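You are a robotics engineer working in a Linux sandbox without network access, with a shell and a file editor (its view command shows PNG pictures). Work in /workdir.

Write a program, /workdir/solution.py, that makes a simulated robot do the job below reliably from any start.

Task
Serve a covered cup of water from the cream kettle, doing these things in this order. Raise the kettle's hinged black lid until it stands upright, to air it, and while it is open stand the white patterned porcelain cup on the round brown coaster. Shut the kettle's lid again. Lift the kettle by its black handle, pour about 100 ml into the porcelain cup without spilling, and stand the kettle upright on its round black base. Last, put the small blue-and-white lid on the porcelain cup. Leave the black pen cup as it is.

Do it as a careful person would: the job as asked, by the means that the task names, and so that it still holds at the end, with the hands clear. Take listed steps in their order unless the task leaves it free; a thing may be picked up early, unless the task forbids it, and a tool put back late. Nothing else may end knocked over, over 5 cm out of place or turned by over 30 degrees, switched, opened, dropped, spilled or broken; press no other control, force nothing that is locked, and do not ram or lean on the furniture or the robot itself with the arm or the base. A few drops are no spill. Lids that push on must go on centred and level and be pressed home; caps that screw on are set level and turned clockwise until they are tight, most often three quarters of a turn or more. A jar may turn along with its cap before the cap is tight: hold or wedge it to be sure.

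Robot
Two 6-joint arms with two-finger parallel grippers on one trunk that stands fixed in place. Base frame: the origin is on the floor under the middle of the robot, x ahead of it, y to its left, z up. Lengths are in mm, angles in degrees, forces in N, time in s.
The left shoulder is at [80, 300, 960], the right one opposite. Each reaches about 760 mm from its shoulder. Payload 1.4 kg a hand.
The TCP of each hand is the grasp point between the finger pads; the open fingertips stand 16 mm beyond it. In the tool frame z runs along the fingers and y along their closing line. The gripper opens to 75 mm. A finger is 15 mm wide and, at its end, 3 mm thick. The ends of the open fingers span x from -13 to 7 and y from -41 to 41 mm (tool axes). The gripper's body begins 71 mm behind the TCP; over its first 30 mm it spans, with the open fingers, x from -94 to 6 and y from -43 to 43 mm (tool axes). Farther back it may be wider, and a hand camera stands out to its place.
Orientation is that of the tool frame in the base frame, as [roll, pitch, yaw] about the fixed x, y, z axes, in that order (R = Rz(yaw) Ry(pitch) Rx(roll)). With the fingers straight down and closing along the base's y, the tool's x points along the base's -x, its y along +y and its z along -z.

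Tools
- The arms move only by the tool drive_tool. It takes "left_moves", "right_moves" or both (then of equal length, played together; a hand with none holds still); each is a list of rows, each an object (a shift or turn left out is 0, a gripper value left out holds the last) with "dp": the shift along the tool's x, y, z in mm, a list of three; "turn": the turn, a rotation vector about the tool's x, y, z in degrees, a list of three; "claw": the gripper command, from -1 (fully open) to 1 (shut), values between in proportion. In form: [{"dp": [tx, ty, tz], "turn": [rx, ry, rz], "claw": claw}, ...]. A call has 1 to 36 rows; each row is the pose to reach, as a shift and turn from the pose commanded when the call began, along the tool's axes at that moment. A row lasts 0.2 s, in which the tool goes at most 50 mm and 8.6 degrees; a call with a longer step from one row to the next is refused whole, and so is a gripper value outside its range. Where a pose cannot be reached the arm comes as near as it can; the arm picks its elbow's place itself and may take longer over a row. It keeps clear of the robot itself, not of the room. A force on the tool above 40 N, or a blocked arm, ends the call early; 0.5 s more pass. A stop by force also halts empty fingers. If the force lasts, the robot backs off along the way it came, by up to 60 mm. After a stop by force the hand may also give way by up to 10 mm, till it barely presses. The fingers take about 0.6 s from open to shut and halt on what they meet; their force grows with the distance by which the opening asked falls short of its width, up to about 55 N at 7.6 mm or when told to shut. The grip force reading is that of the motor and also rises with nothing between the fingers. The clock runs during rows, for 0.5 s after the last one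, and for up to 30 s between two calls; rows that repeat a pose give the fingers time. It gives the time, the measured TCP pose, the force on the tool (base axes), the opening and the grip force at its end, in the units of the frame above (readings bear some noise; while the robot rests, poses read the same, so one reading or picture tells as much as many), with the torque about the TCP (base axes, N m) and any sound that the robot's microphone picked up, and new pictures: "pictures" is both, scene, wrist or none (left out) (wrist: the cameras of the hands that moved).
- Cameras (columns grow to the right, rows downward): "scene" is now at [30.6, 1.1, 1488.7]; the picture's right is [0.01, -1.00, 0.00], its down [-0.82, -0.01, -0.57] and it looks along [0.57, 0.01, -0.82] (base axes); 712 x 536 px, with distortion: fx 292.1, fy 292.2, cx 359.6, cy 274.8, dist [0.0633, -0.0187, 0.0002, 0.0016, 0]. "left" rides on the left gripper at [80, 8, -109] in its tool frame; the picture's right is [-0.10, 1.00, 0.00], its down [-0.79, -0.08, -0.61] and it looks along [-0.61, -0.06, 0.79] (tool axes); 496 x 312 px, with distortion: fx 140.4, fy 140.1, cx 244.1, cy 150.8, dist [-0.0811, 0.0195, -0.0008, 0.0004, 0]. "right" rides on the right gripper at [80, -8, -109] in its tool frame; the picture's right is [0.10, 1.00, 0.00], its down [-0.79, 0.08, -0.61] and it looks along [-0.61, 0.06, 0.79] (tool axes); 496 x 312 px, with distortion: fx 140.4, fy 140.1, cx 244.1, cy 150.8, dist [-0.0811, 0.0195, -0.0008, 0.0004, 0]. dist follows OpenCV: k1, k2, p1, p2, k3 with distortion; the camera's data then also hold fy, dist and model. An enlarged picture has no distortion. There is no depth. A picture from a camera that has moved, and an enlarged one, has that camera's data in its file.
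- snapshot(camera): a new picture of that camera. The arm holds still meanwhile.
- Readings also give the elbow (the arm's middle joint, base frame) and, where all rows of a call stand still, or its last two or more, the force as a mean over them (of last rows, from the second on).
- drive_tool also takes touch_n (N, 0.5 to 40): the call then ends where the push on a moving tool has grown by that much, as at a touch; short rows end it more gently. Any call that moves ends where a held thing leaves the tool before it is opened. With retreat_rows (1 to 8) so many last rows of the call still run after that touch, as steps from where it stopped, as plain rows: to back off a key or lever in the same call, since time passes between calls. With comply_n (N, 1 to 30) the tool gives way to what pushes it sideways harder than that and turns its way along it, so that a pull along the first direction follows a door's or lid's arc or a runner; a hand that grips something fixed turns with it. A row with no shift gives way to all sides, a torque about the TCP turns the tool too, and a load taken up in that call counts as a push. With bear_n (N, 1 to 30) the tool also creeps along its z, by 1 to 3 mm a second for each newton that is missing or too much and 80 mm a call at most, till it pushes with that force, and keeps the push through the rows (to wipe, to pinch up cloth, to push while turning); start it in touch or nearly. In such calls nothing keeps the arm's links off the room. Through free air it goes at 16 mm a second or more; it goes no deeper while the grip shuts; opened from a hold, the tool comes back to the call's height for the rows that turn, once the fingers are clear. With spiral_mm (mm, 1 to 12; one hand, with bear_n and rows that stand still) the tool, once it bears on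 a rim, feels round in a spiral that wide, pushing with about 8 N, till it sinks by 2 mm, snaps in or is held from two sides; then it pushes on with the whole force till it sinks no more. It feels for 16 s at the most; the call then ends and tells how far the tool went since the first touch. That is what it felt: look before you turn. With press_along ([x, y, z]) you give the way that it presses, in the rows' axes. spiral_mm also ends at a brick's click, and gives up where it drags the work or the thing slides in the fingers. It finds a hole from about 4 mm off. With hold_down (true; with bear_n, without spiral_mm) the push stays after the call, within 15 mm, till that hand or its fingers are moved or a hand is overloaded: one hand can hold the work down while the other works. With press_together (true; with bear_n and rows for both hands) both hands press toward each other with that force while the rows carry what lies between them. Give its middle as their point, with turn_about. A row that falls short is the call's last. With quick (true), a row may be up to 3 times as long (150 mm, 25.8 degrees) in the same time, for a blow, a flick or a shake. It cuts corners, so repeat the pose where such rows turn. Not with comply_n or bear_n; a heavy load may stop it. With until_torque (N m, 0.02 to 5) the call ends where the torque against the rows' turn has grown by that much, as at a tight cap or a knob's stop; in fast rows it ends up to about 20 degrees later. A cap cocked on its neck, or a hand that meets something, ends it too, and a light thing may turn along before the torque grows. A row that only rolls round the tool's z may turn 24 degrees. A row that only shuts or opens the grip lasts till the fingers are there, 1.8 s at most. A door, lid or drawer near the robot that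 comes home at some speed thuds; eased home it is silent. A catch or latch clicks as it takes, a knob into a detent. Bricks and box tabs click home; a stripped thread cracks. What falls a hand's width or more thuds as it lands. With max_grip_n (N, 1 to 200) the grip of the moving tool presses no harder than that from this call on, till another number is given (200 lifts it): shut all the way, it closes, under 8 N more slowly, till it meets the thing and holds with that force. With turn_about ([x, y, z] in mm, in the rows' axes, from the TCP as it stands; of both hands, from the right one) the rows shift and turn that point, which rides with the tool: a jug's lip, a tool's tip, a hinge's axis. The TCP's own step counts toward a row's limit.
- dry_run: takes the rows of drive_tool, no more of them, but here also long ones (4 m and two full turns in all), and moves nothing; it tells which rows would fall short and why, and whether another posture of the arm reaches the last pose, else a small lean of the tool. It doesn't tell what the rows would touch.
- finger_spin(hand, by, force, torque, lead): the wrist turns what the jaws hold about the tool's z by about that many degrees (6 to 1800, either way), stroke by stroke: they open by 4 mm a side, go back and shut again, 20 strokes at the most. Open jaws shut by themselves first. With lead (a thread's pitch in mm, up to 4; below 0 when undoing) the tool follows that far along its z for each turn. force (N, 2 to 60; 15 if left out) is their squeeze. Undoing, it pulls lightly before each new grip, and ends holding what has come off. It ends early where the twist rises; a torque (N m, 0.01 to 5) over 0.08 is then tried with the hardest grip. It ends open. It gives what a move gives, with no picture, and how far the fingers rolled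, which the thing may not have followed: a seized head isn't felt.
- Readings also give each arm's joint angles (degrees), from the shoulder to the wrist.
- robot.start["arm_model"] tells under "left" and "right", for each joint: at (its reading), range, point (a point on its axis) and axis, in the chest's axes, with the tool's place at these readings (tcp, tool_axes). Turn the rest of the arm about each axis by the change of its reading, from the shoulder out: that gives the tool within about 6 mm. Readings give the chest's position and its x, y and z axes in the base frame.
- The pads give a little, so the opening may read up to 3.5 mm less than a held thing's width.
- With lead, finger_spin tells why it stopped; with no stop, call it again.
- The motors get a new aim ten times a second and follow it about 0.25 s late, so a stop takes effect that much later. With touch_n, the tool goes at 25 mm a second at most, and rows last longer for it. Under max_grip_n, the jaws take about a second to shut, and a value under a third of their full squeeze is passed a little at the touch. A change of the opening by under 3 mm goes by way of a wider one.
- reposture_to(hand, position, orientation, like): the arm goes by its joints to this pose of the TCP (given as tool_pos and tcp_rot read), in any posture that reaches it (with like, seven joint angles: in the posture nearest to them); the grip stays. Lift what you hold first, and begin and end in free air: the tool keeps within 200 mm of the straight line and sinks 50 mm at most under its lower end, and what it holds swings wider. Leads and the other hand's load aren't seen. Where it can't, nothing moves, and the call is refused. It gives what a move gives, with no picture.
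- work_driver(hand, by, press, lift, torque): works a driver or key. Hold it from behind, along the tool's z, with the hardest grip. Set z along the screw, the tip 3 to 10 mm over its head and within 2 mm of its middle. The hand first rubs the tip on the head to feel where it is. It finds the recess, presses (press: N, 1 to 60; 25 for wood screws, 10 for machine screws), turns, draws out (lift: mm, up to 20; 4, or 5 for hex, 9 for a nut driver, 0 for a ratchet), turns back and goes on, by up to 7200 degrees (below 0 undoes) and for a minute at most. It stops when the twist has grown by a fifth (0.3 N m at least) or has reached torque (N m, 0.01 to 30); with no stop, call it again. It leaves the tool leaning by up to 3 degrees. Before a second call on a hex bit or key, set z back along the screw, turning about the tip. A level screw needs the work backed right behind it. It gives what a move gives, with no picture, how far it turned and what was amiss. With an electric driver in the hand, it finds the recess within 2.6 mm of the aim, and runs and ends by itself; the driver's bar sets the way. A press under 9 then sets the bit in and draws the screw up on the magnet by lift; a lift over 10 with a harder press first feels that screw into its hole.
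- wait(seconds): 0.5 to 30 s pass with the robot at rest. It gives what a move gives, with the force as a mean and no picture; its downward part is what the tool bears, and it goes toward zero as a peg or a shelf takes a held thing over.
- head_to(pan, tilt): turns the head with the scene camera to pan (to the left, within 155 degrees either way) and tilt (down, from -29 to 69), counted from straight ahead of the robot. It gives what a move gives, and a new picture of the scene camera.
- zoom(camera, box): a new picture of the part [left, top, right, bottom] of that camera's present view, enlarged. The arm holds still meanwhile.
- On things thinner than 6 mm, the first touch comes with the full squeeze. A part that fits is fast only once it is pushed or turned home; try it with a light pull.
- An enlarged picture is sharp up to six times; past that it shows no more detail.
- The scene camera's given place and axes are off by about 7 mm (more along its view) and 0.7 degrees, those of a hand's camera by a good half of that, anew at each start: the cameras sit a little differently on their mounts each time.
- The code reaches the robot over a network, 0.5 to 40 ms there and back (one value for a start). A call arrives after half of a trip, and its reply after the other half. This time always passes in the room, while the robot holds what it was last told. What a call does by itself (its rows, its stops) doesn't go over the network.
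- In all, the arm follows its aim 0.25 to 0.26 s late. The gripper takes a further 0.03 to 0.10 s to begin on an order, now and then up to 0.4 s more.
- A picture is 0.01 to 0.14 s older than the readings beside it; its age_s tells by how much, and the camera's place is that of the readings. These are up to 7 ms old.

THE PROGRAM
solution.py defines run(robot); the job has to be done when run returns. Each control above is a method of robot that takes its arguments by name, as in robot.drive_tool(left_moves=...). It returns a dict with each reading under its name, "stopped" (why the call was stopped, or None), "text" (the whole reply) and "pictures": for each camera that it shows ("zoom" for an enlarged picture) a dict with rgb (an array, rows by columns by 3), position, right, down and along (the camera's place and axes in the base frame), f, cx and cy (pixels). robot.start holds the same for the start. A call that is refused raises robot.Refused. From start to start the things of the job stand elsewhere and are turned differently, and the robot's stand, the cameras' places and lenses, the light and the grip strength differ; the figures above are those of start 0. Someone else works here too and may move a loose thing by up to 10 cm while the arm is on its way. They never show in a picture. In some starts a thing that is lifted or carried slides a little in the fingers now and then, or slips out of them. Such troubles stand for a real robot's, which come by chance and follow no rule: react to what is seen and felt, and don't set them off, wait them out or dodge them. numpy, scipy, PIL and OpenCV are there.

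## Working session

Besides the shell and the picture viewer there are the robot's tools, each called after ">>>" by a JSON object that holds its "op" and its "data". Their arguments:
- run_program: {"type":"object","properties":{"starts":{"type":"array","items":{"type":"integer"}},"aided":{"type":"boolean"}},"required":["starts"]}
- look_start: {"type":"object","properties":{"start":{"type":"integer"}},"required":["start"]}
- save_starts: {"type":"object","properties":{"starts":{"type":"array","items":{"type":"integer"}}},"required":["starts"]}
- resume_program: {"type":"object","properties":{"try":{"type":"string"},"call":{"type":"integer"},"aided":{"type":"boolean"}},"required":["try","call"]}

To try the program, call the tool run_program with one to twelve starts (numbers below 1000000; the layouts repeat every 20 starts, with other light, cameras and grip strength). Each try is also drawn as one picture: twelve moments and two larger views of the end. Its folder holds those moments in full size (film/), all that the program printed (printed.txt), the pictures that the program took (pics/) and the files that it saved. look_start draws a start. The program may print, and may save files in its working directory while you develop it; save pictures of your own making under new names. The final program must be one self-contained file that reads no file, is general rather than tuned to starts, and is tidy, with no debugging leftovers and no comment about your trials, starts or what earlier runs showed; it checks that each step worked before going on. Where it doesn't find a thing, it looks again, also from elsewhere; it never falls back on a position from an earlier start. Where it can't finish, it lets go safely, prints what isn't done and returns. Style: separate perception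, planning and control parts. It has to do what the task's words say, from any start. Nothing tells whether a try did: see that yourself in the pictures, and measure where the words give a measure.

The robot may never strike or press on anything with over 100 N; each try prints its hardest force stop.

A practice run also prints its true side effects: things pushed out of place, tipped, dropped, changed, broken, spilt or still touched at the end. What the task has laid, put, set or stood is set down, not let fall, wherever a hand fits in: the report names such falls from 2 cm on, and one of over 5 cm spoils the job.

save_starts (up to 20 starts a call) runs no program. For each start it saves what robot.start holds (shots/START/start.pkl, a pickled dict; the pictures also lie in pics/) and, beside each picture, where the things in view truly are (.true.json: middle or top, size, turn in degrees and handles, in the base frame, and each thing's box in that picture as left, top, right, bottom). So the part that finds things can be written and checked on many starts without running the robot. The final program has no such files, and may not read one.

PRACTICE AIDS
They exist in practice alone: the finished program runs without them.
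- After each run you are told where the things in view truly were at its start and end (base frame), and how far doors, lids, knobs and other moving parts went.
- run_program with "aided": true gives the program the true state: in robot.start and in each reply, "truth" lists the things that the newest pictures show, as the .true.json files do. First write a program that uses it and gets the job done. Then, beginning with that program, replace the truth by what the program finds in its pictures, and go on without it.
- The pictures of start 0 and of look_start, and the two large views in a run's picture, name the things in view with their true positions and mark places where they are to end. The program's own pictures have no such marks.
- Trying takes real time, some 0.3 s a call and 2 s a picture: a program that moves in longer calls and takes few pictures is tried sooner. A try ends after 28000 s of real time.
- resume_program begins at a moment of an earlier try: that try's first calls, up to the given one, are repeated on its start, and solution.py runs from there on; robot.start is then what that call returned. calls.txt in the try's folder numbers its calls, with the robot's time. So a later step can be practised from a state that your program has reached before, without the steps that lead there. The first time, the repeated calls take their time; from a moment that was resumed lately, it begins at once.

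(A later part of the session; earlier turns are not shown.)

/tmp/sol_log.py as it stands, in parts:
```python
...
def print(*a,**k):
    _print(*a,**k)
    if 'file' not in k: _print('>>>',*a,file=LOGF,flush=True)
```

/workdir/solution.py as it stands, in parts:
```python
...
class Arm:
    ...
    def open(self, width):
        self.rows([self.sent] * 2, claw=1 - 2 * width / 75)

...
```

View /workdir/pics/levels459.png

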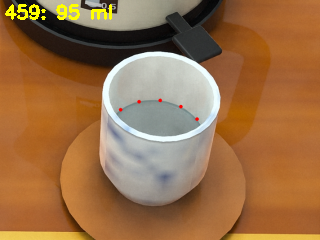

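>>> {"op": "run_program", "data": {"starts": [462,463,465,466,469,470,473,478,471,464,467,474]}}

```text
start 462: the program ran to its end; ended at 377 s after 424 calls; force stops 0; side effects: none; picture: runs/068_start462/film.png
truly, at the start (base frame, mm): kettle lid middle [711.0, 67.0, 979.0], turned to -0.0 degrees (shut 0.0, open 82.0); porcelain cup middle [697.0, -282.0, 823.0], turned 109.0 degrees; coaster middle [531.0, -144.0, 784.0], turned 5.0 degrees; kettle middle [710.0, 39.0, 878.0], turned -90.0 degrees; kettle base top [800.0, -110.0, 797.0], turned 90.0 degrees; cup lid middle [526.0, -287.0, 796.0], turned 94.0 degrees; pen cup middle [615.0, -435.0, 836.0], turned -90.0 degrees; receipt pad middle [548.0, 513.0, 798.0], turned -98.0 degrees; envelope middle [550.0, 511.0, 794.0], turned -105.0 degrees; envelope middle [551.0, 509.0, 790.0], turned -110.0 degrees; notebook middle [615.0, -485.0, 783.0], turned -90.0 degrees; kettle switch middle [613.0, 15.0, 802.0], turned to -0.0 degrees (shut 0.0, open 14.0); paper stack middle [684.0, 515.0, 784.0], turned -93.0 degrees; tissue roll middle [705.0, 562.0, 839.0], turned -90.0 degrees; brass windmill middle [735.0, -550.0, 921.0], turned -125.0 degrees; windmill rotor middle [722.0, -541.0, 1011.0], turned to 0.0 degrees (shut 0.0, open 360.0)
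truly, at the end (base frame, mm): kettle lid middle [797.0, -112.0, 995.0], turned to -0.0 degrees (shut 0.0, open 82.0); porcelain cup middle [536.0, -141.0, 830.0], turned 125.0 degrees; coaster middle [531.0, -144.0, 784.0], turned 5.0 degrees; kettle middle [791.0, -140.0, 894.0], turned -101.0 degrees; cup lid middle [538.0, -139.0, 889.0], turned 110.0 degrees; receipt pad middle [548.0, 513.0, 798.0], turned -98.0 degrees; envelope middle [550.0, 511.0, 794.0], turned -105.0 degrees; envelope middle [551.0, 509.0, 790.0], turned -110.0 degrees; pen cup middle [615.0, -435.0, 836.0], turned -90.0 degrees
truly, parts that move: kettle lid turns from 0 (shut) to 82 (open) degrees: -0 at the start, -0 to 82 on the way, -0 at the end; kettle switch turns from 0 (shut) to 14 (open) degrees: -0 at the start, -0 to -0 on the way, 0 at the end; windmill rotor turns from 0 (shut) to 360 (open) degrees: 0 at the start, 0 to 0 on the way, 0 at the end; remote warmer key slides from 0 (shut) to 3 (open) mm: -0 at the start, -0 to -0 on the way, -0 at the end; remote cooler key slides from 0 (shut) to 3 (open) mm: -0 at the start, -0 to -0 on the way, -0 at the end; right top desk drawer slides from 0 (shut) to 360 (open) mm: 0 at the start, 0 to 0 on the way, 0 at the end
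Done: the covered cup holds about 98 ml.

start 463: the program ran to its end; ended at 447 s after 490 calls; force stops 0; side effects: none; picture: runs/068_start463/film.png
truly, at the start (base frame, mm): kettle lid middle [661.0, 317.0, 979.0], turned to -0.0 degrees (shut 0.0, open 82.0); porcelain cup middle [626.0, 38.0, 823.0], turned 7.0 degrees; coaster middle [480.0, 161.0, 784.0], turned -138.0 degrees; kettle middle [660.0, 289.0, 878.0], turned -90.0 degrees; kettle base top [790.0, 74.0, 797.0], turned 180.0 degrees; cup lid middle [516.0, -15.0, 796.0], turned 9.0 degrees; kettle switch middle [563.0, 265.0, 802.0], turned to -0.0 degrees (shut 0.0, open 14.0); notebook middle [565.0, -235.0, 783.0], turned -90.0 degrees; pen cup middle [565.0, -185.0, 836.0], turned -90.0 degrees; brass windmill middle [685.0, -300.0, 921.0], turned -125.0 degrees; windmill rotor middle [672.0, -291.0, 1011.0], turned to 0.0 degrees (shut 0.0, open 360.0); guardian lion middle [785.0, -404.0, 907.0], turned 2.0 degrees; sample album middle [825.0, -350.0, 807.0], turned -93.0 degrees
truly, at the end (base frame, mm): kettle lid middle [783.0, 69.0, 995.0], turned to -0.0 degrees (shut 0.0, open 82.0); porcelain cup middle [485.0, 160.0, 830.0], turned 17.0 degrees; coaster middle [480.0, 161.0, 784.0], turned -138.0 degrees; kettle middle [761.0, 52.0, 894.0], turned -140.0 degrees; cup lid middle [487.0, 160.0, 889.0], turned 25.0 degrees; pen cup middle [565.0, -185.0, 836.0], turned -90.0 degrees; notebook middle [565.0, -235.0, 783.0], turned -90.0 degrees; windmill rotor middle [672.0, -291.0, 1011.0], turned to 0.0 degrees (shut 0.0, open 360.0)
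truly, parts that move: kettle lid turns from 0 (shut) to 82 (open) degrees: -0 at the start, -0 to 82 on the way, -0 at the end; kettle switch turns from 0 (shut) to 14 (open) degrees: -0 at the start, -0 to -0 on the way, 0 at the end; windmill rotor turns from 0 (shut) to 360 (open) degrees: 0 at the start, 0 to 0 on the way, 0 at the end; right top desk drawer slides from 0 (shut) to 360 (open) mm: 0 at the start, 0 to 0 on the way, 0 at the end; remote cooler key slides from 0 (shut) to 3 (open) mm: -0 at the start, -0 to -0 on the way, -0 at the end
Done: the covered cup holds about 105 ml.

start 465: the program ran to its end; ended at 346 s after 405 calls; force stops 0; side effects: none; picture: runs/068_start465/film.png
truly, at the start (base frame, mm): kettle lid middle [661.0, 117.0, 979.0], turned to -0.0 degrees (shut 0.0, open 82.0); porcelain cup middle [698.0, -235.0, 823.0], turned 35.0 degrees; coaster middle [550.0, -80.0, 784.0], turned -90.0 degrees; kettle middle [660.0, 89.0, 878.0], turned -90.0 degrees; kettle base top [750.0, -60.0, 797.0], turned 90.0 degrees; cup lid middle [518.0, -214.0, 796.0], turned 8.0 degrees; pen cup middle [565.0, -385.0, 836.0], turned -90.0 degrees; notebook middle [565.0, -435.0, 783.0], turned -90.0 degrees; receipt pad middle [498.0, 563.0, 798.0], turned -98.0 degrees; envelope middle [500.0, 561.0, 794.0], turned -105.0 degrees; envelope middle [501.0, 559.0, 790.0], turned -110.0 degrees; kettle switch middle [563.0, 65.0, 802.0], turned to -0.0 degrees (shut 0.0, open 14.0); brass windmill middle [685.0, -500.0, 921.0], turned -125.0 degrees; windmill rotor middle [672.0, -491.0, 1011.0], turned to 0.0 degrees (shut 0.0, open 360.0); paper stack middle [634.0, 565.0, 784.0], turned -93.0 degrees;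 tissue roll middle [655.0, 612.0, 839.0], turned -90.0 degrees
truly, at the end (base frame, mm): kettle lid middle [757.0, -63.0, 995.0], turned to -0.0 degrees (shut 0.0, open 82.0); porcelain cup middle [553.0, -77.0, 830.0], turned 51.0 degrees; coaster middle [550.0, -80.0, 784.0], turned -90.0 degrees; kettle middle [759.0, -91.0, 894.0], turned -84.0 degrees; kettle base top [753.0, -60.0, 797.0], turned 91.0 degrees; cup lid middle [554.0, -76.0, 889.0], turned 23.0 degrees; pen cup middle [565.0, -385.0, 836.0], turned -90.0 degrees; receipt pad middle [498.0, 563.0, 798.0], turned -98.0 degrees; envelope middle [500.0, 561.0, 794.0], turned -105.0 degrees; envelope middle [501.0, 559.0, 790.0], turned -110.0 degrees; notebook middle [565.0, -435.0, 783.0], turned -90.0 degrees; windmill rotor middle [672.0, -491.0, 1011.0], turned to 0.0 degrees (shut 0.0, open 360.0)
truly, parts that move: kettle lid turns from 0 (shut) to 82 (open) degrees: -0 at the start, -0 to 82 on the way, -0 at the end; kettle switch turns from 0 (shut) to 14 (open) degrees: -0 at the start, -0 to -0 on the way, 0 at the end; windmill rotor turns from 0 (shut) to 360 (open) degrees: 0 at the start, 0 to 0 on the way, 0 at the end; remote cooler key slides from 0 (shut) to 3 (open) mm: -0 at the start, -0 to -0 on the way, -0 at the end; remote warmer key slides from 0 (shut) to 3 (open) mm: -0 at the start, -0 to -0 on the way, -0 at the end; right top desk drawer slides from 0 (shut) to 360 (open) mm: 0 at the start, 0 to 0 on the way, 0 at the end
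Done: the covered cup holds about 102 ml.

start 466: the program ran to its end; ended at 462 s after 480 calls; force stops 0; side effects: none; picture: runs/068_start466/film.png
truly, at the start (base frame, mm): kettle lid middle [711.0, 267.0, 979.0], turned to -0.0 degrees (shut 0.0, open 82.0); porcelain cup middle [664.0, -100.0, 823.0], turned 47.0 degrees; coaster middle [551.0, 41.0, 784.0], turned -10.0 degrees; kettle middle [710.0, 239.0, 878.0], turned -90.0 degrees; kettle base top [800.0, 90.0, 797.0], turned 90.0 degrees; cup lid middle [527.0, -96.0, 796.0], turned 109.0 degrees; pen cup middle [615.0, -235.0, 836.0], turned -90.0 degrees; notebook middle [615.0, -285.0, 783.0], turned -90.0 degrees; kettle switch middle [613.0, 215.0, 802.0], turned to -0.0 degrees (shut 0.0, open 14.0); brass windmill middle [735.0, -350.0, 921.0], turned -125.0 degrees; windmill rotor middle [722.0, -341.0, 1011.0], turned to 0.0 degrees (shut 0.0, open 360.0); wide desk drawer middle [713.0, 365.0, 667.0], slid to 0.0 (shut 0.0, open 320.0); right shallow desk drawer middle [735.0, -245.0, 661.0], slid to 0.0 (shut 0.0, open 360.0)
truly, at the end (base frame, mm): kettle lid middle [793.0, 85.0, 995.0], turned to -0.0 degrees (shut 0.0, open 82.0); porcelain cup middle [556.0, 44.0, 830.0], turned 60.0 degrees; coaster middle [551.0, 41.0, 784.0], turned -10.0 degrees; kettle middle [771.0, 68.0, 894.0], turned -141.0 degrees; cup lid middle [556.0, 43.0, 889.0], turned 120.0 degrees
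truly, parts that move: kettle lid turns from 0 (shut) to 82 (open) degrees: -0 at the start, -0 to 82 on the way, -0 at the end; kettle switch turns from 0 (shut) to 14 (open) degrees: -0 at the start, -0 to -0 on the way, 0 at the end; windmill rotor turns from 0 (shut) to 360 (open) degrees: 0 at the start, 0 to 0 on the way, 0 at the end; wide desk drawer slides from 0 (shut) to 320 (open) mm: 0 at the start, 0 to 0 on the way, 0 at the end; right shallow desk drawer slides from 0 (shut) to 360 (open) mm: 0 at the start, 0 to 0 on the way, 0 at the end; right top desk drawer slides from 0 (shut) to 360 (open) mm: 0 at the start, 0 to 0 on the way, 0 at the end; remote cooler key slides from 0 (shut) to 3 (open) mm: -0 at the start, -0 to -0 on the way, -0 at the end
Done: the covered cup holds about 98 ml.

start 469: the program ran to its end; ended at 372 s after 413 calls; force stops 0; side effects: none; picture: runs/068_start469/film.png
truly, at the start (base frame, mm): kettle lid middle [711.0, 67.0, 979.0], turned to -0.0 degrees (shut 0.0, open 82.0); porcelain cup middle [737.0, -267.0, 823.0], turned -54.0 degrees; coaster middle [541.0, -110.0, 784.0], turned -15.0 degrees; kettle middle [710.0, 39.0, 878.0], turned -90.0 degrees; kettle base top [800.0, -110.0, 797.0], turned 90.0 degrees; cup lid middle [564.0, -258.0, 796.0], turned -162.0 degrees; pen cup middle [615.0, -435.0, 836.0], turned -90.0 degrees; receipt pad middle [548.0, 513.0, 798.0], turned -98.0 degrees; envelope middle [550.0, 511.0, 794.0], turned -105.0 degrees; envelope middle [551.0, 509.0, 790.0], turned -110.0 degrees; notebook middle [615.0, -485.0, 783.0], turned -90.0 degrees; kettle switch middle [613.0, 15.0, 802.0], turned to -0.0 degrees (shut 0.0, open 14.0); paper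 stack middle [684.0, 515.0, 784.0], turned -93.0 degrees; tissue roll middle [705.0, 562.0, 839.0], turned -90.0 degrees; brass windmill middle [735.0, -550.0, 921.0], turned -125.0 degrees; windmill rotor middle [722.0, -541.0, 1011.0], turned to 0.0 degrees (shut 0.0, open 360.0)
truly, at the end (base frame, mm): kettle lid middle [796.0, -112.0, 995.0], turned to -0.0 degrees (shut 0.0, open 82.0); porcelain cup middle [544.0, -106.0, 830.0], turned -39.0 degrees; coaster middle [541.0, -110.0, 784.0], turned -15.0 degrees; kettle middle [791.0, -139.0, 894.0], turned -101.0 degrees; cup lid middle [547.0, -104.0, 889.0], turned -145.0 degrees; receipt pad middle [548.0, 513.0, 798.0], turned -98.0 degrees; envelope middle [550.0, 511.0, 794.0], turned -105.0 degrees; envelope middle [551.0, 509.0, 790.0], turned -110.0 degrees; pen cup middle [615.0, -435.0, 836.0], turned -90.0 degrees
truly, parts that move: kettle lid turns from 0 (shut) to 82 (open) degrees: -0 at the start, -0 to 82 on the way, -0 at the end; kettle switch turns from 0 (shut) to 14 (open) degrees: -0 at the start, -0 to -0 on the way, 0 at the end; windmill rotor turns from 0 (shut) to 360 (open) degrees: 0 at the start, 0 to 0 on the way, 0 at the end; remote cooler key slides from 0 (shut) to 3 (open) mm: -0 at the start, -0 to -0 on the way, -0 at the end; remote warmer key slides from 0 (shut) to 3 (open) mm: -0 at the start, -0 to -0 on the way, -0 at the end; right top desk drawer slides from 0 (shut) to 360 (open) mm: 0 at the start, 0 to 0 on the way, 0 at the end
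Done: the covered cup holds about 98 ml.

start 470: the program ran to its end; ended at 375 s after 428 calls; force stops 0; side effects: none; picture: runs/068_start470/film.png
truly, at the start (base frame, mm): kettle lid middle [661.0, 117.0, 979.0], turned to -0.0 degrees (shut 0.0, open 82.0); porcelain cup middle [716.0, -235.0, 823.0], turned 155.0 degrees; coaster middle [549.0, -111.0, 784.0], turned 80.0 degrees; kettle middle [660.0, 89.0, 878.0], turned -90.0 degrees; kettle base top [750.0, -60.0, 797.0], turned 90.0 degrees; cup lid middle [536.0, -250.0, 796.0], turned -2.0 degrees; pen cup middle [565.0, -385.0, 836.0], turned -90.0 degrees; notebook middle [565.0, -435.0, 783.0], turned -90.0 degrees; receipt pad middle [498.0, 563.0, 798.0], turned -98.0 degrees; envelope middle [500.0, 561.0, 794.0], turned -105.0 degrees; envelope middle [501.0, 559.0, 790.0], turned -110.0 degrees; kettle switch middle [563.0, 65.0, 802.0], turned to -0.0 degrees (shut 0.0, open 14.0); brass windmill middle [685.0, -500.0, 921.0], turned -125.0 degrees; windmill rotor middle [672.0, -491.0, 1011.0], turned to 0.0 degrees (shut 0.0, open 360.0); paper stack middle [634.0, 565.0, 784.0], turned -93.0 degrees; tissue roll middle [655.0, 612.0, 839.0], turned -90.0 degrees
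truly, at the end (base frame, mm): kettle lid middle [748.0, -65.0, 995.0], turned to -0.0 degrees (shut 0.0, open 82.0); porcelain cup middle [553.0, -108.0, 830.0], turned 172.0 degrees; coaster middle [549.0, -111.0, 784.0], turned 80.0 degrees; kettle middle [752.0, -93.0, 894.0], turned -81.0 degrees; cup lid middle [554.0, -106.0, 889.0], turned 29.0 degrees; pen cup middle [565.0, -385.0, 836.0], turned -90.0 degrees; receipt pad middle [498.0, 563.0, 798.0], turned -98.0 degrees; envelope middle [500.0, 561.0, 794.0], turned -105.0 degrees; envelope middle [501.0, 559.0, 790.0], turned -110.0 degrees; notebook middle [565.0, -435.0, 783.0], turned -90.0 degrees; windmill rotor middle [672.0, -491.0, 1011.0], turned to 0.0 degrees (shut 0.0, open 360.0)
truly, parts that move: kettle lid turns from 0 (shut) to 82 (open) degrees: -0 at the start, -0 to 82 on the way, -0 at the end; kettle switch turns from 0 (shut) to 14 (open) degrees: -0 at the start, -0 to -0 on the way, 0 at the end; windmill rotor turns from 0 (shut) to 360 (open) degrees: 0 at the start, 0 to 0 on the way, 0 at the end; remote cooler key slides from 0 (shut) to 3 (open) mm: -0 at the start, -0 to -0 on the way, -0 at the end; remote warmer key slides from 0 (shut) to 3 (open) mm: -0 at the start, -0 to -0 on the way, -0 at the end; right top desk drawer slides from 0 (shut) to 360 (open) mm: 0 at the start, 0 to 0 on the way, 0 at the end
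While trying to put the lid on the cup: the cup lid is not to be seen.
Done: the covered cup holds about 100 ml.

start 473: the program ran to its end; ended at 377 s after 422 calls; force stops 0; side effects: none; picture: runs/068_start473/film.png
truly, at the start (base frame, mm): kettle lid middle [711.0, 67.0, 979.0], turned to -0.0 degrees (shut 0.0, open 82.0); porcelain cup middle [734.0, -268.0, 823.0], turned 21.0 degrees; coaster middle [537.0, -108.0, 784.0], turned 97.0 degrees; kettle middle [710.0, 39.0, 878.0], turned -90.0 degrees; kettle base top [800.0, -110.0, 797.0], turned 90.0 degrees; cup lid middle [557.0, -269.0, 796.0], turned 0.0 degrees; pen cup middle [615.0, -435.0, 836.0], turned -90.0 degrees; receipt pad middle [548.0, 513.0, 798.0], turned -98.0 degrees; envelope middle [550.0, 511.0, 794.0], turned -105.0 degrees; envelope middle [551.0, 509.0, 790.0], turned -110.0 degrees; notebook middle [615.0, -485.0, 783.0], turned -90.0 degrees; kettle switch middle [613.0, 15.0, 802.0], turned to -0.0 degrees (shut 0.0, open 14.0); paper stack middle [684.0, 515.0, 784.0], turned -93.0 degrees; tissue roll middle [705.0, 562.0, 839.0], turned -90.0 degrees; brass windmill middle [735.0, -550.0, 921.0], turned -125.0 degrees; windmill rotor middle [722.0, -541.0, 1011.0], turned to 0.0 degrees (shut 0.0, open 360.0)
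truly, at the end (base frame, mm): kettle lid middle [797.0, -115.0, 995.0], turned to -0.0 degrees (shut 0.0, open 82.0); porcelain cup middle [543.0, -108.0, 830.0], turned 41.0 degrees; coaster middle [537.0, -108.0, 784.0], turned 97.0 degrees; kettle middle [787.0, -141.0, 894.0], turned -110.0 degrees; cup lid middle [544.0, -107.0, 889.0], turned 57.0 degrees; receipt pad middle [548.0, 513.0, 798.0], turned -98.0 degrees; envelope middle [550.0, 511.0, 794.0], turned -105.0 degrees; envelope middle [551.0, 509.0, 790.0], turned -110.0 degrees; pen cup middle [615.0, -435.0, 836.0], turned -90.0 degrees
truly, parts that move: kettle lid turns from 0 (shut) to 82 (open) degrees: -0 at the start, -0 to 82 on the way, -0 at the end; kettle switch turns from 0 (shut) to 14 (open) degrees: -0 at the start, -0 to -0 on the way, 0 at the end; windmill rotor turns from 0 (shut) to 360 (open) degrees: 0 at the start, 0 to 0 on the way, 0 at the end; right shallow desk drawer slides from 0 (shut) to 360 (open) mm: 0 at the start, 0 to 0 on the way, 0 at the end; remote cooler key slides from 0 (shut) to 3 (open) mm: -0 at the start, -0 to -0 on the way, -0 at the end; right top desk drawer slides from 0 (shut) to 360 (open) mm: 0 at the start, 0 to 0 on the way, 0 at the end
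While trying to put the lid on the cup: the cup lid is not to be seen.
Done: the covered cup holds about 98 ml.

start 478: the program ran to its end; ended at 355 s after 397 calls; force stops 0; side effects: none; picture: runs/068_start478/film.png
truly, at the start (base frame, mm): kettle lid middle [711.0, 67.0, 979.0], turned to -0.0 degrees (shut 0.0, open 82.0); porcelain cup middle [747.0, -291.0, 823.0], turned 48.0 degrees; coaster middle [531.0, -105.0, 784.0], turned -27.0 degrees; kettle middle [710.0, 39.0, 878.0], turned -90.0 degrees; kettle base top [800.0, -110.0, 797.0], turned 90.0 degrees; cup lid middle [581.0, -281.0, 796.0], turned -8.0 degrees; pen cup middle [615.0, -435.0, 836.0], turned -90.0 degrees; receipt pad middle [548.0, 513.0, 798.0], turned -98.0 degrees; envelope middle [550.0, 511.0, 794.0], turned -105.0 degrees; envelope middle [551.0, 509.0, 790.0], turned -110.0 degrees; notebook middle [615.0, -485.0, 783.0], turned -90.0 degrees; kettle switch middle [613.0, 15.0, 802.0], turned to -0.0 degrees (shut 0.0, open 14.0); paper stack middle [684.0, 515.0, 784.0], turned -93.0 degrees; tissue roll middle [705.0, 562.0, 839.0], turned -90.0 degrees; brass windmill middle [735.0, -550.0, 921.0], turned -125.0 degrees; windmill rotor middle [722.0, -541.0, 1011.0], turned to 0.0 degrees (shut 0.0, open 360.0)
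truly, at the end (base frame, mm): kettle lid middle [797.0, -113.0, 995.0], turned to -0.0 degrees (shut 0.0, open 82.0); porcelain cup middle [535.0, -102.0, 830.0], turned 67.0 degrees; coaster middle [531.0, -105.0, 784.0], turned -27.0 degrees; kettle middle [790.0, -140.0, 894.0], turned -102.0 degrees; cup lid middle [537.0, -100.0, 889.0], turned 13.0 degrees; receipt pad middle [548.0, 513.0, 798.0], turned -98.0 degrees; envelope middle [550.0, 511.0, 794.0], turned -105.0 degrees; envelope middle [551.0, 509.0, 790.0], turned -110.0 degrees; pen cup middle [615.0, -435.0, 836.0], turned -90.0 degrees
truly, parts that move: kettle lid turns from 0 (shut) to 82 (open) degrees: -0 at the start, -0 to 82 on the way, -0 at the end; kettle switch turns from 0 (shut) to 14 (open) degrees: -0 at the start, -0 to -0 on the way, 0 at the end; windmill rotor turns from 0 (shut) to 360 (open) degrees: 0 at the start, 0 to 0 on the way, 0 at the end; remote cooler key slides from 0 (shut) to 3 (open) mm: -0 at the start, -0 to -0 on the way, -0 at the end; remote warmer key slides from 0 (shut) to 3 (open) mm: -0 at the start, -0 to -0 on the way, -0 at the end; right top desk drawer slides from 0 (shut) to 360 (open) mm: 0 at the start, 0 to 0 on the way, 0 at the end
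Done: the covered cup holds about 100 ml.

start 471: the program ran to its end; ended at 359 s after 410 calls; force stops 0; side effects: none; picture: runs/068_start471/film.png
truly, at the start (base frame, mm): kettle lid middle [711.0, 67.0, 979.0], turned to -0.0 degrees (shut 0.0, open 82.0); porcelain cup middle [676.0, -264.0, 823.0], turned -173.0 degrees; coaster middle [539.0, -68.0, 784.0], turned 97.0 degrees; kettle middle [710.0, 39.0, 878.0], turned -90.0 degrees; kettle base top [800.0, -110.0, 797.0], turned 90.0 degrees; cup lid middle [550.0, -194.0, 796.0], turned 86.0 degrees; pen cup middle [615.0, -435.0, 836.0], turned -90.0 degrees; receipt pad middle [548.0, 513.0, 798.0], turned -98.0 degrees; envelope middle [550.0, 511.0, 794.0], turned -105.0 degrees; envelope middle [551.0, 509.0, 790.0], turned -110.0 degrees; notebook middle [615.0, -485.0, 783.0], turned -90.0 degrees; kettle switch middle [613.0, 15.0, 802.0], turned to -0.0 degrees (shut 0.0, open 14.0); paper stack middle [684.0, 515.0, 784.0], turned -93.0 degrees; tissue roll middle [705.0, 562.0, 839.0], turned -90.0 degrees; brass windmill middle [735.0, -550.0, 921.0], turned -125.0 degrees; windmill rotor middle [722.0, -541.0, 1011.0], turned to 0.0 degrees (shut 0.0, open 360.0)
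truly, at the end (base frame, mm): kettle lid middle [796.0, -114.0, 995.0], turned to -0.0 degrees (shut 0.0, open 82.0); porcelain cup middle [542.0, -66.0, 830.0], turned -151.0 degrees; coaster middle [539.0, -68.0, 784.0], turned 97.0 degrees; kettle middle [786.0, -140.0, 894.0], turned -110.0 degrees; cup lid middle [545.0, -65.0, 889.0], turned 112.0 degrees; receipt pad middle [548.0, 513.0, 798.0], turned -98.0 degrees; envelope middle [550.0, 511.0, 794.0], turned -105.0 degrees; envelope middle [551.0, 509.0, 790.0], turned -110.0 degrees; pen cup middle [615.0, -435.0, 836.0], turned -90.0 degrees
truly, parts that move: kettle lid turns from 0 (shut) to 82 (open) degrees: -0 at the start, -0 to 82 on the way, -0 at the end; kettle switch turns from 0 (shut) to 14 (open) degrees: -0 at the start, -0 to -0 on the way, 0 at the end; windmill rotor turns from 0 (shut) to 360 (open) degrees: 0 at the start, 0 to 0 on the way, 0 at the end; right shallow desk drawer slides from 0 (shut) to 360 (open) mm: 0 at the start, 0 to 0 on the way, 0 at the end; right top desk drawer slides from 0 (shut) to 360 (open) mm: 0 at the start, 0 to 0 on the way, 0 at the end; remote cooler key slides from 0 (shut) to 3 (open) mm: -0 at the start, -0 to -0 on the way, -0 at the end
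While trying to put the lid on the cup: the cup lid has been moved.
Done: the covered cup holds about 100 ml.

start 464: the program ran to its end; ended at 406 s after 464 calls; force stops 0; side effects: none; picture: runs/068_start464/film.png
truly, at the start (base frame, mm): kettle lid middle [661.0, 167.0, 979.0], turned to -0.0 degrees (shut 0.0, open 82.0); porcelain cup middle [634.0, -179.0, 823.0], turned -77.0 degrees; coaster middle [550.0, -30.0, 784.0], turned -90.0 degrees; kettle middle [660.0, 139.0, 878.0], turned -90.0 degrees; kettle base top [750.0, -10.0, 797.0], turned 90.0 degrees; cup lid middle [500.0, -150.0, 796.0], turned 4.0 degrees; pen cup middle [565.0, -335.0, 836.0], turned -90.0 degrees; notebook middle [565.0, -385.0, 783.0], turned -90.0 degrees; kettle switch middle [563.0, 115.0, 802.0], turned to -0.0 degrees (shut 0.0, open 14.0); brass windmill middle [685.0, -450.0, 921.0], turned -125.0 degrees; windmill rotor middle [672.0, -441.0, 1011.0], turned to 0.0 degrees (shut 0.0, open 360.0); envelope middle [501.0, 609.0, 790.0], turned -110.0 degrees; envelope middle [500.0, 611.0, 794.0], turned -105.0 degrees; receipt pad middle [498.0, 613.0, 798.0], turned -98.0 degrees; paper stack middle [634.0, 615.0, 784.0], turned -93.0 degrees; tissue roll middle [655.0, 662.0, 839.0], turned -90.0 degrees
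truly, at the end (base frame, mm): kettle lid middle [743.0, -14.0, 995.0], turned to -0.0 degrees (shut 0.0, open 82.0); porcelain cup middle [554.0, -28.0, 830.0], turned -55.0 degrees; coaster middle [550.0, -30.0, 784.0], turned -90.0 degrees; kettle middle [719.0, -27.0, 894.0], turned -149.0 degrees; cup lid middle [555.0, -27.0, 889.0], turned 18.0 degrees; pen cup middle [565.0, -335.0, 836.0], turned -90.0 degrees; notebook middle [565.0, -385.0, 783.0], turned -90.0 degrees; receipt pad middle [498.0, 613.0, 798.0], turned -98.0 degrees; envelope middle [500.0, 611.0, 794.0], turned -105.0 degrees; envelope middle [501.0, 609.0, 790.0], turned -110.0 degrees; windmill rotor middle [672.0, -441.0, 1011.0], turned to 0.0 degrees (shut 0.0, open 360.0)
truly, parts that move: kettle lid turns from 0 (shut) to 82 (open) degrees: -0 at the start, -0 to 82 on the way, -0 at the end; kettle switch turns from 0 (shut) to 14 (open) degrees: -0 at the start, -0 to -0 on the way, 0 at the end; windmill rotor turns from 0 (shut) to 360 (open) degrees: 0 at the start, 0 to 0 on the way, 0 at the end; right top desk drawer slides from 0 (shut) to 360 (open) mm: 0 at the start, 0 to 0 on the way, 0 at the end; remote cooler key slides from 0 (shut) to 3 (open) mm: -0 at the start, -0 to -0 on the way, -0 at the end; right shallow desk drawer slides from 0 (shut) to 360 (open) mm: 0 at the start, 0 to 0 on the way, 0 at the end
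While trying to put the lid on the cup: the cup lid has been moved.
Done: the covered cup holds about 104 ml.

start 467: the program ran to its end; ended at 417 s after 441 calls; force stops 0; side effects: none; picture: runs/068_start467/film.png
truly, at the start (base frame, mm): kettle lid middle [711.0, 267.0, 979.0], turned to -0.0 degrees (shut 0.0, open 82.0); porcelain cup middle [729.0, -81.0, 823.0], turned 67.0 degrees; coaster middle [529.0, 158.0, 784.0], turned -3.0 degrees; kettle middle [710.0, 239.0, 878.0], turned -90.0 degrees; kettle base top [800.0, 90.0, 797.0], turned 90.0 degrees; cup lid middle [553.0, -68.0, 796.0], turned -113.0 degrees; pen cup middle [615.0, -235.0, 836.0], turned -90.0 degrees; notebook middle [615.0, -285.0, 783.0], turned -90.0 degrees; kettle switch middle [613.0, 215.0, 802.0], turned to -0.0 degrees (shut 0.0, open 14.0); brass windmill middle [735.0, -350.0, 921.0], turned -125.0 degrees; windmill rotor middle [722.0, -341.0, 1011.0], turned to 0.0 degrees (shut 0.0, open 360.0); envelope middle [551.0, 709.0, 790.0], turned -110.0 degrees; envelope middle [550.0, 711.0, 794.0], turned -105.0 degrees; receipt pad middle [548.0, 713.0, 798.0], turned -98.0 degrees
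truly, at the end (base frame, mm): kettle lid middle [794.0, 89.0, 995.0], turned to -0.0 degrees (shut 0.0, open 82.0); porcelain cup middle [529.0, 158.0, 830.0], turned 113.0 degrees; coaster middle [529.0, 158.0, 784.0], turned -3.0 degrees; kettle middle [772.0, 72.0, 894.0], turned -140.0 degrees; cup lid middle [529.0, 157.0, 889.0], turned -92.0 degrees
truly, parts that move: kettle lid turns from 0 (shut) to 82 (open) degrees: -0 at the start, -0 to 82 on the way, -0 at the end; kettle switch turns from 0 (shut) to 14 (open) degrees: -0 at the start, -0 to -0 on the way, 0 at the end; windmill rotor turns from 0 (shut) to 360 (open) degrees: 0 at the start, 0 to 0 on the way, 0 at the end; remote cooler key slides from 0 (shut) to 3 (open) mm: -0 at the start, -0 to -0 on the way, -0 at the end; right top desk drawer slides from 0 (shut) to 360 (open) mm: 0 at the start, 0 to 0 on the way, 0 at the end
Done: the covered cup holds about 92 ml.

start 474: the program ran to its end; ended at 370 s after 423 calls; force stops 0; side effects: none; picture: runs/068_start474/film.png
truly, at the start (base frame, mm): kettle lid middle [711.0, 67.0, 979.0], turned to -0.0 degrees (shut 0.0, open 82.0); porcelain cup middle [765.0, -258.0, 823.0], turned 174.0 degrees; coaster middle [528.0, -121.0, 784.0], turned -142.0 degrees; kettle middle [710.0, 39.0, 878.0], turned -90.0 degrees; kettle base top [800.0, -110.0, 797.0], turned 90.0 degrees; cup lid middle [575.0, -276.0, 796.0], turned 7.0 degrees; pen cup middle [615.0, -435.0, 836.0], turned -90.0 degrees; receipt pad middle [548.0, 513.0, 798.0], turned -98.0 degrees; envelope middle [550.0, 511.0, 794.0], turned -105.0 degrees; envelope middle [551.0, 509.0, 790.0], turned -110.0 degrees; notebook middle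 [615.0, -485.0, 783.0], turned -90.0 degrees; kettle switch middle [613.0, 15.0, 802.0], turned to -0.0 degrees (shut 0.0, open 14.0); paper stack middle [684.0, 515.0, 784.0], turned -93.0 degrees; tissue roll middle [705.0, 562.0, 839.0], turned -90.0 degrees; brass windmill middle [735.0, -550.0, 921.0], turned -125.0 degrees; windmill rotor middle [722.0, -541.0, 1011.0], turned to 0.0 degrees (shut 0.0, open 360.0)
truly, at the end (base frame, mm): kettle lid middle [796.0, -110.0, 995.0], turned to -0.0 degrees (shut 0.0, open 82.0); porcelain cup middle [532.0, -119.0, 830.0], turned 180.0 degrees; coaster middle [528.0, -121.0, 784.0], turned -142.0 degrees; kettle middle [786.0, -136.0, 894.0], turned -109.0 degrees; cup lid middle [534.0, -119.0, 889.0], turned 30.0 degrees; receipt pad middle [548.0, 513.0, 798.0], turned -98.0 degrees; envelope middle [550.0, 511.0, 794.0], turned -105.0 degrees; envelope middle [551.0, 509.0, 790.0], turned -110.0 degrees; pen cup middle [615.0, -435.0, 836.0], turned -90.0 degrees
truly, parts that move: kettle lid turns from 0 (shut) to 82 (open) degrees: -0 at the start, -0 to 82 on the way, -0 at the end; kettle switch turns from 0 (shut) to 14 (open) degrees: -0 at the start, -0 to -0 on the way, 0 at the end; windmill rotor turns from 0 (shut) to 360 (open) degrees: 0 at the start, 0 to 0 on the way, 0 at the end; right shallow desk drawer slides from 0 (shut) to 360 (open) mm: 0 at the start, 0 to 0 on the way, 0 at the end; remote cooler key slides from 0 (shut) to 3 (open) mm: -0 at the start, -0 to -0 on the way, -0 at the end; right top desk drawer slides from 0 (shut) to 360 (open) mm: 0 at the start, 0 to 0 on the way, 0 at the end
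While trying to put the lid on the cup: the cup lid has been moved.
Done: the covered cup holds about 100 ml.
```

```bash
cd /workdir && md5sum solution.py /tmp/solution_v5.py && wc -l solution.py && python3 -c "import ast;ast.parse(open('solution.py').read());print('parses')" && grep -nE "truth|open\(|pickle|imwrite|\.save\(" solution.py | head; ls runs | tail -4; ls runs/068 | head -30
```

```text
074542ea823630ef378529ddd32a9dc4  solution.py
074542ea823630ef378529ddd32a9dc4  /tmp/solution_v5.py
1879 solution.py
parses
1481:    def open(self, width):
1676:        arm.open(handling.opening)
1802:                    arm.open(max(arm.width, HANDLING[grasp.target].release))
068_start471
068_start473
068_start474
068_start478ls: cannot access 'runs/068': No such file or directory
```

```bash
cd /workdir && ls runs | grep '^068'; ls runs/068_start474; cat runs/068_start474/printed.txt | tail -20
```

```text
068_start462
068_start463
068_start464
068_start465
068_start466
068_start467
068_start469
068_start470
068_start471
068_start473
068_start474
068_start478
calls.txt
film
film.png
pics
printed.txt
solution.py
While trying to put the lid on the cup: the cup lid has been moved.
Done: the covered cup holds about 100 ml.
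```

View /workdir/runs/068_start474/film.png

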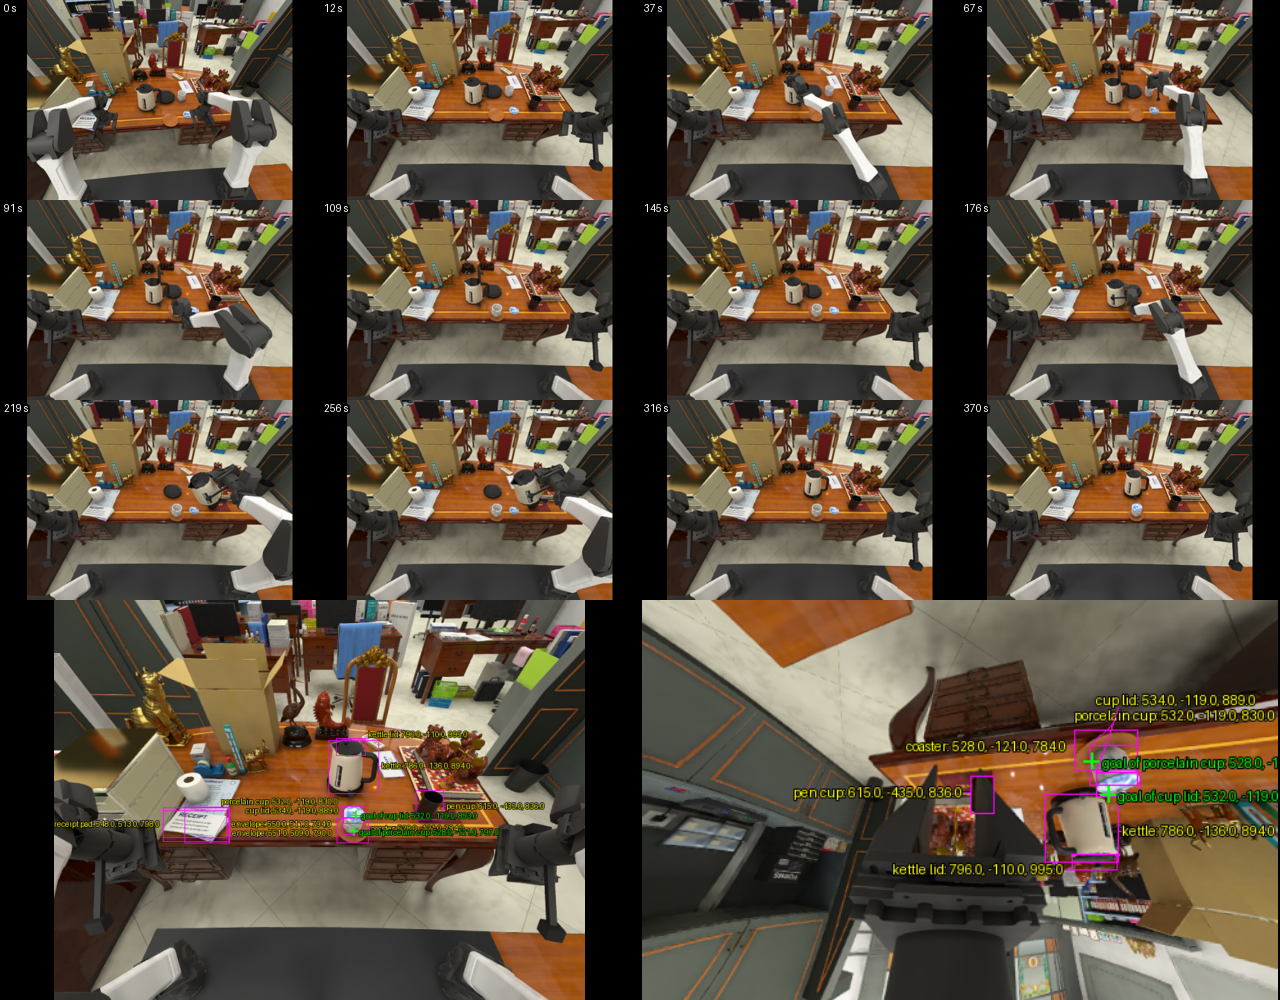

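```bash
cd /workdir && for d in runs/067_* runs/068_*; do echo "$d $(md5sum < $d/solution.py | cut -c1-8) | $(tr '\n' ' ' < $d/printed.txt)"; done
```

```text
runs/067_start440 074542ea | Done: the covered cup holds about 100 ml. 
runs/067_start441 074542ea | Done: the covered cup holds about 102 ml. 
runs/067_start444 074542ea | Done: the covered cup holds about 106 ml. 
runs/067_start447 074542ea | Done: the covered cup holds about 103 ml. 
runs/067_start448 074542ea | Done: the covered cup holds about 110 ml. 
runs/067_start451 074542ea | While trying to shut the kettle's lid: the kettle is not to be seen. Done: the covered cup holds about 91 ml. 
runs/067_start452 074542ea | While trying to pour the water: there is no way to reach the base with this arm. Done: the covered cup holds about 104 ml. 
runs/067_start454 074542ea | Done: the covered cup holds about 93 ml. 
runs/067_start455 074542ea | While trying to stand the cup on the coaster: the cup has been moved. Done: the covered cup holds about 93 ml. 
runs/067_start456 074542ea | Done: the covered cup holds about 99 ml. 
runs/067_start457 074542ea | Done: the covered cup holds about 98 ml. 
runs/067_start459 074542ea | Done: the covered cup holds about 100 ml. 
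runs/068_start462 074542ea | Done: the covered cup holds about 98 ml. 
runs/068_start463 074542ea | Done: the covered cup holds about 105 ml. 
runs/068_start464 074542ea | While trying to put the lid on the cup: the cup lid has been moved. Done: the covered cup holds about 104 ml. 
runs/068_start465 074542ea | Done: the covered cup holds about 102 ml. 
runs/068_start466 074542ea | Done: the covered cup holds about 98 ml. 
runs/068_start467 074542ea | Done: the covered cup holds about 92 ml. 
runs/068_start469 074542ea | Done: the covered cup holds about 98 ml. 
runs/068_start470 074542ea | While trying to put the lid on the cup: the cup lid is not to be seen. Done: the covered cup holds about 100 ml. 
runs/068_start471 074542ea | While trying to put the lid on the cup: the cup lid has been moved. Done: the covered cup holds about 100 ml. 
runs/068_start473 074542ea | While trying to put the lid on the cup: the cup lid is not to be seen. Done: the covered cup holds about 98 ml. 
runs/068_start474 074542ea | While trying to put the lid on the cup: the cup lid has been moved. Done: the covered cup holds about 100 ml. 
runs/068_start478 074542ea | Done: the covered cup holds about 100 ml. 
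```

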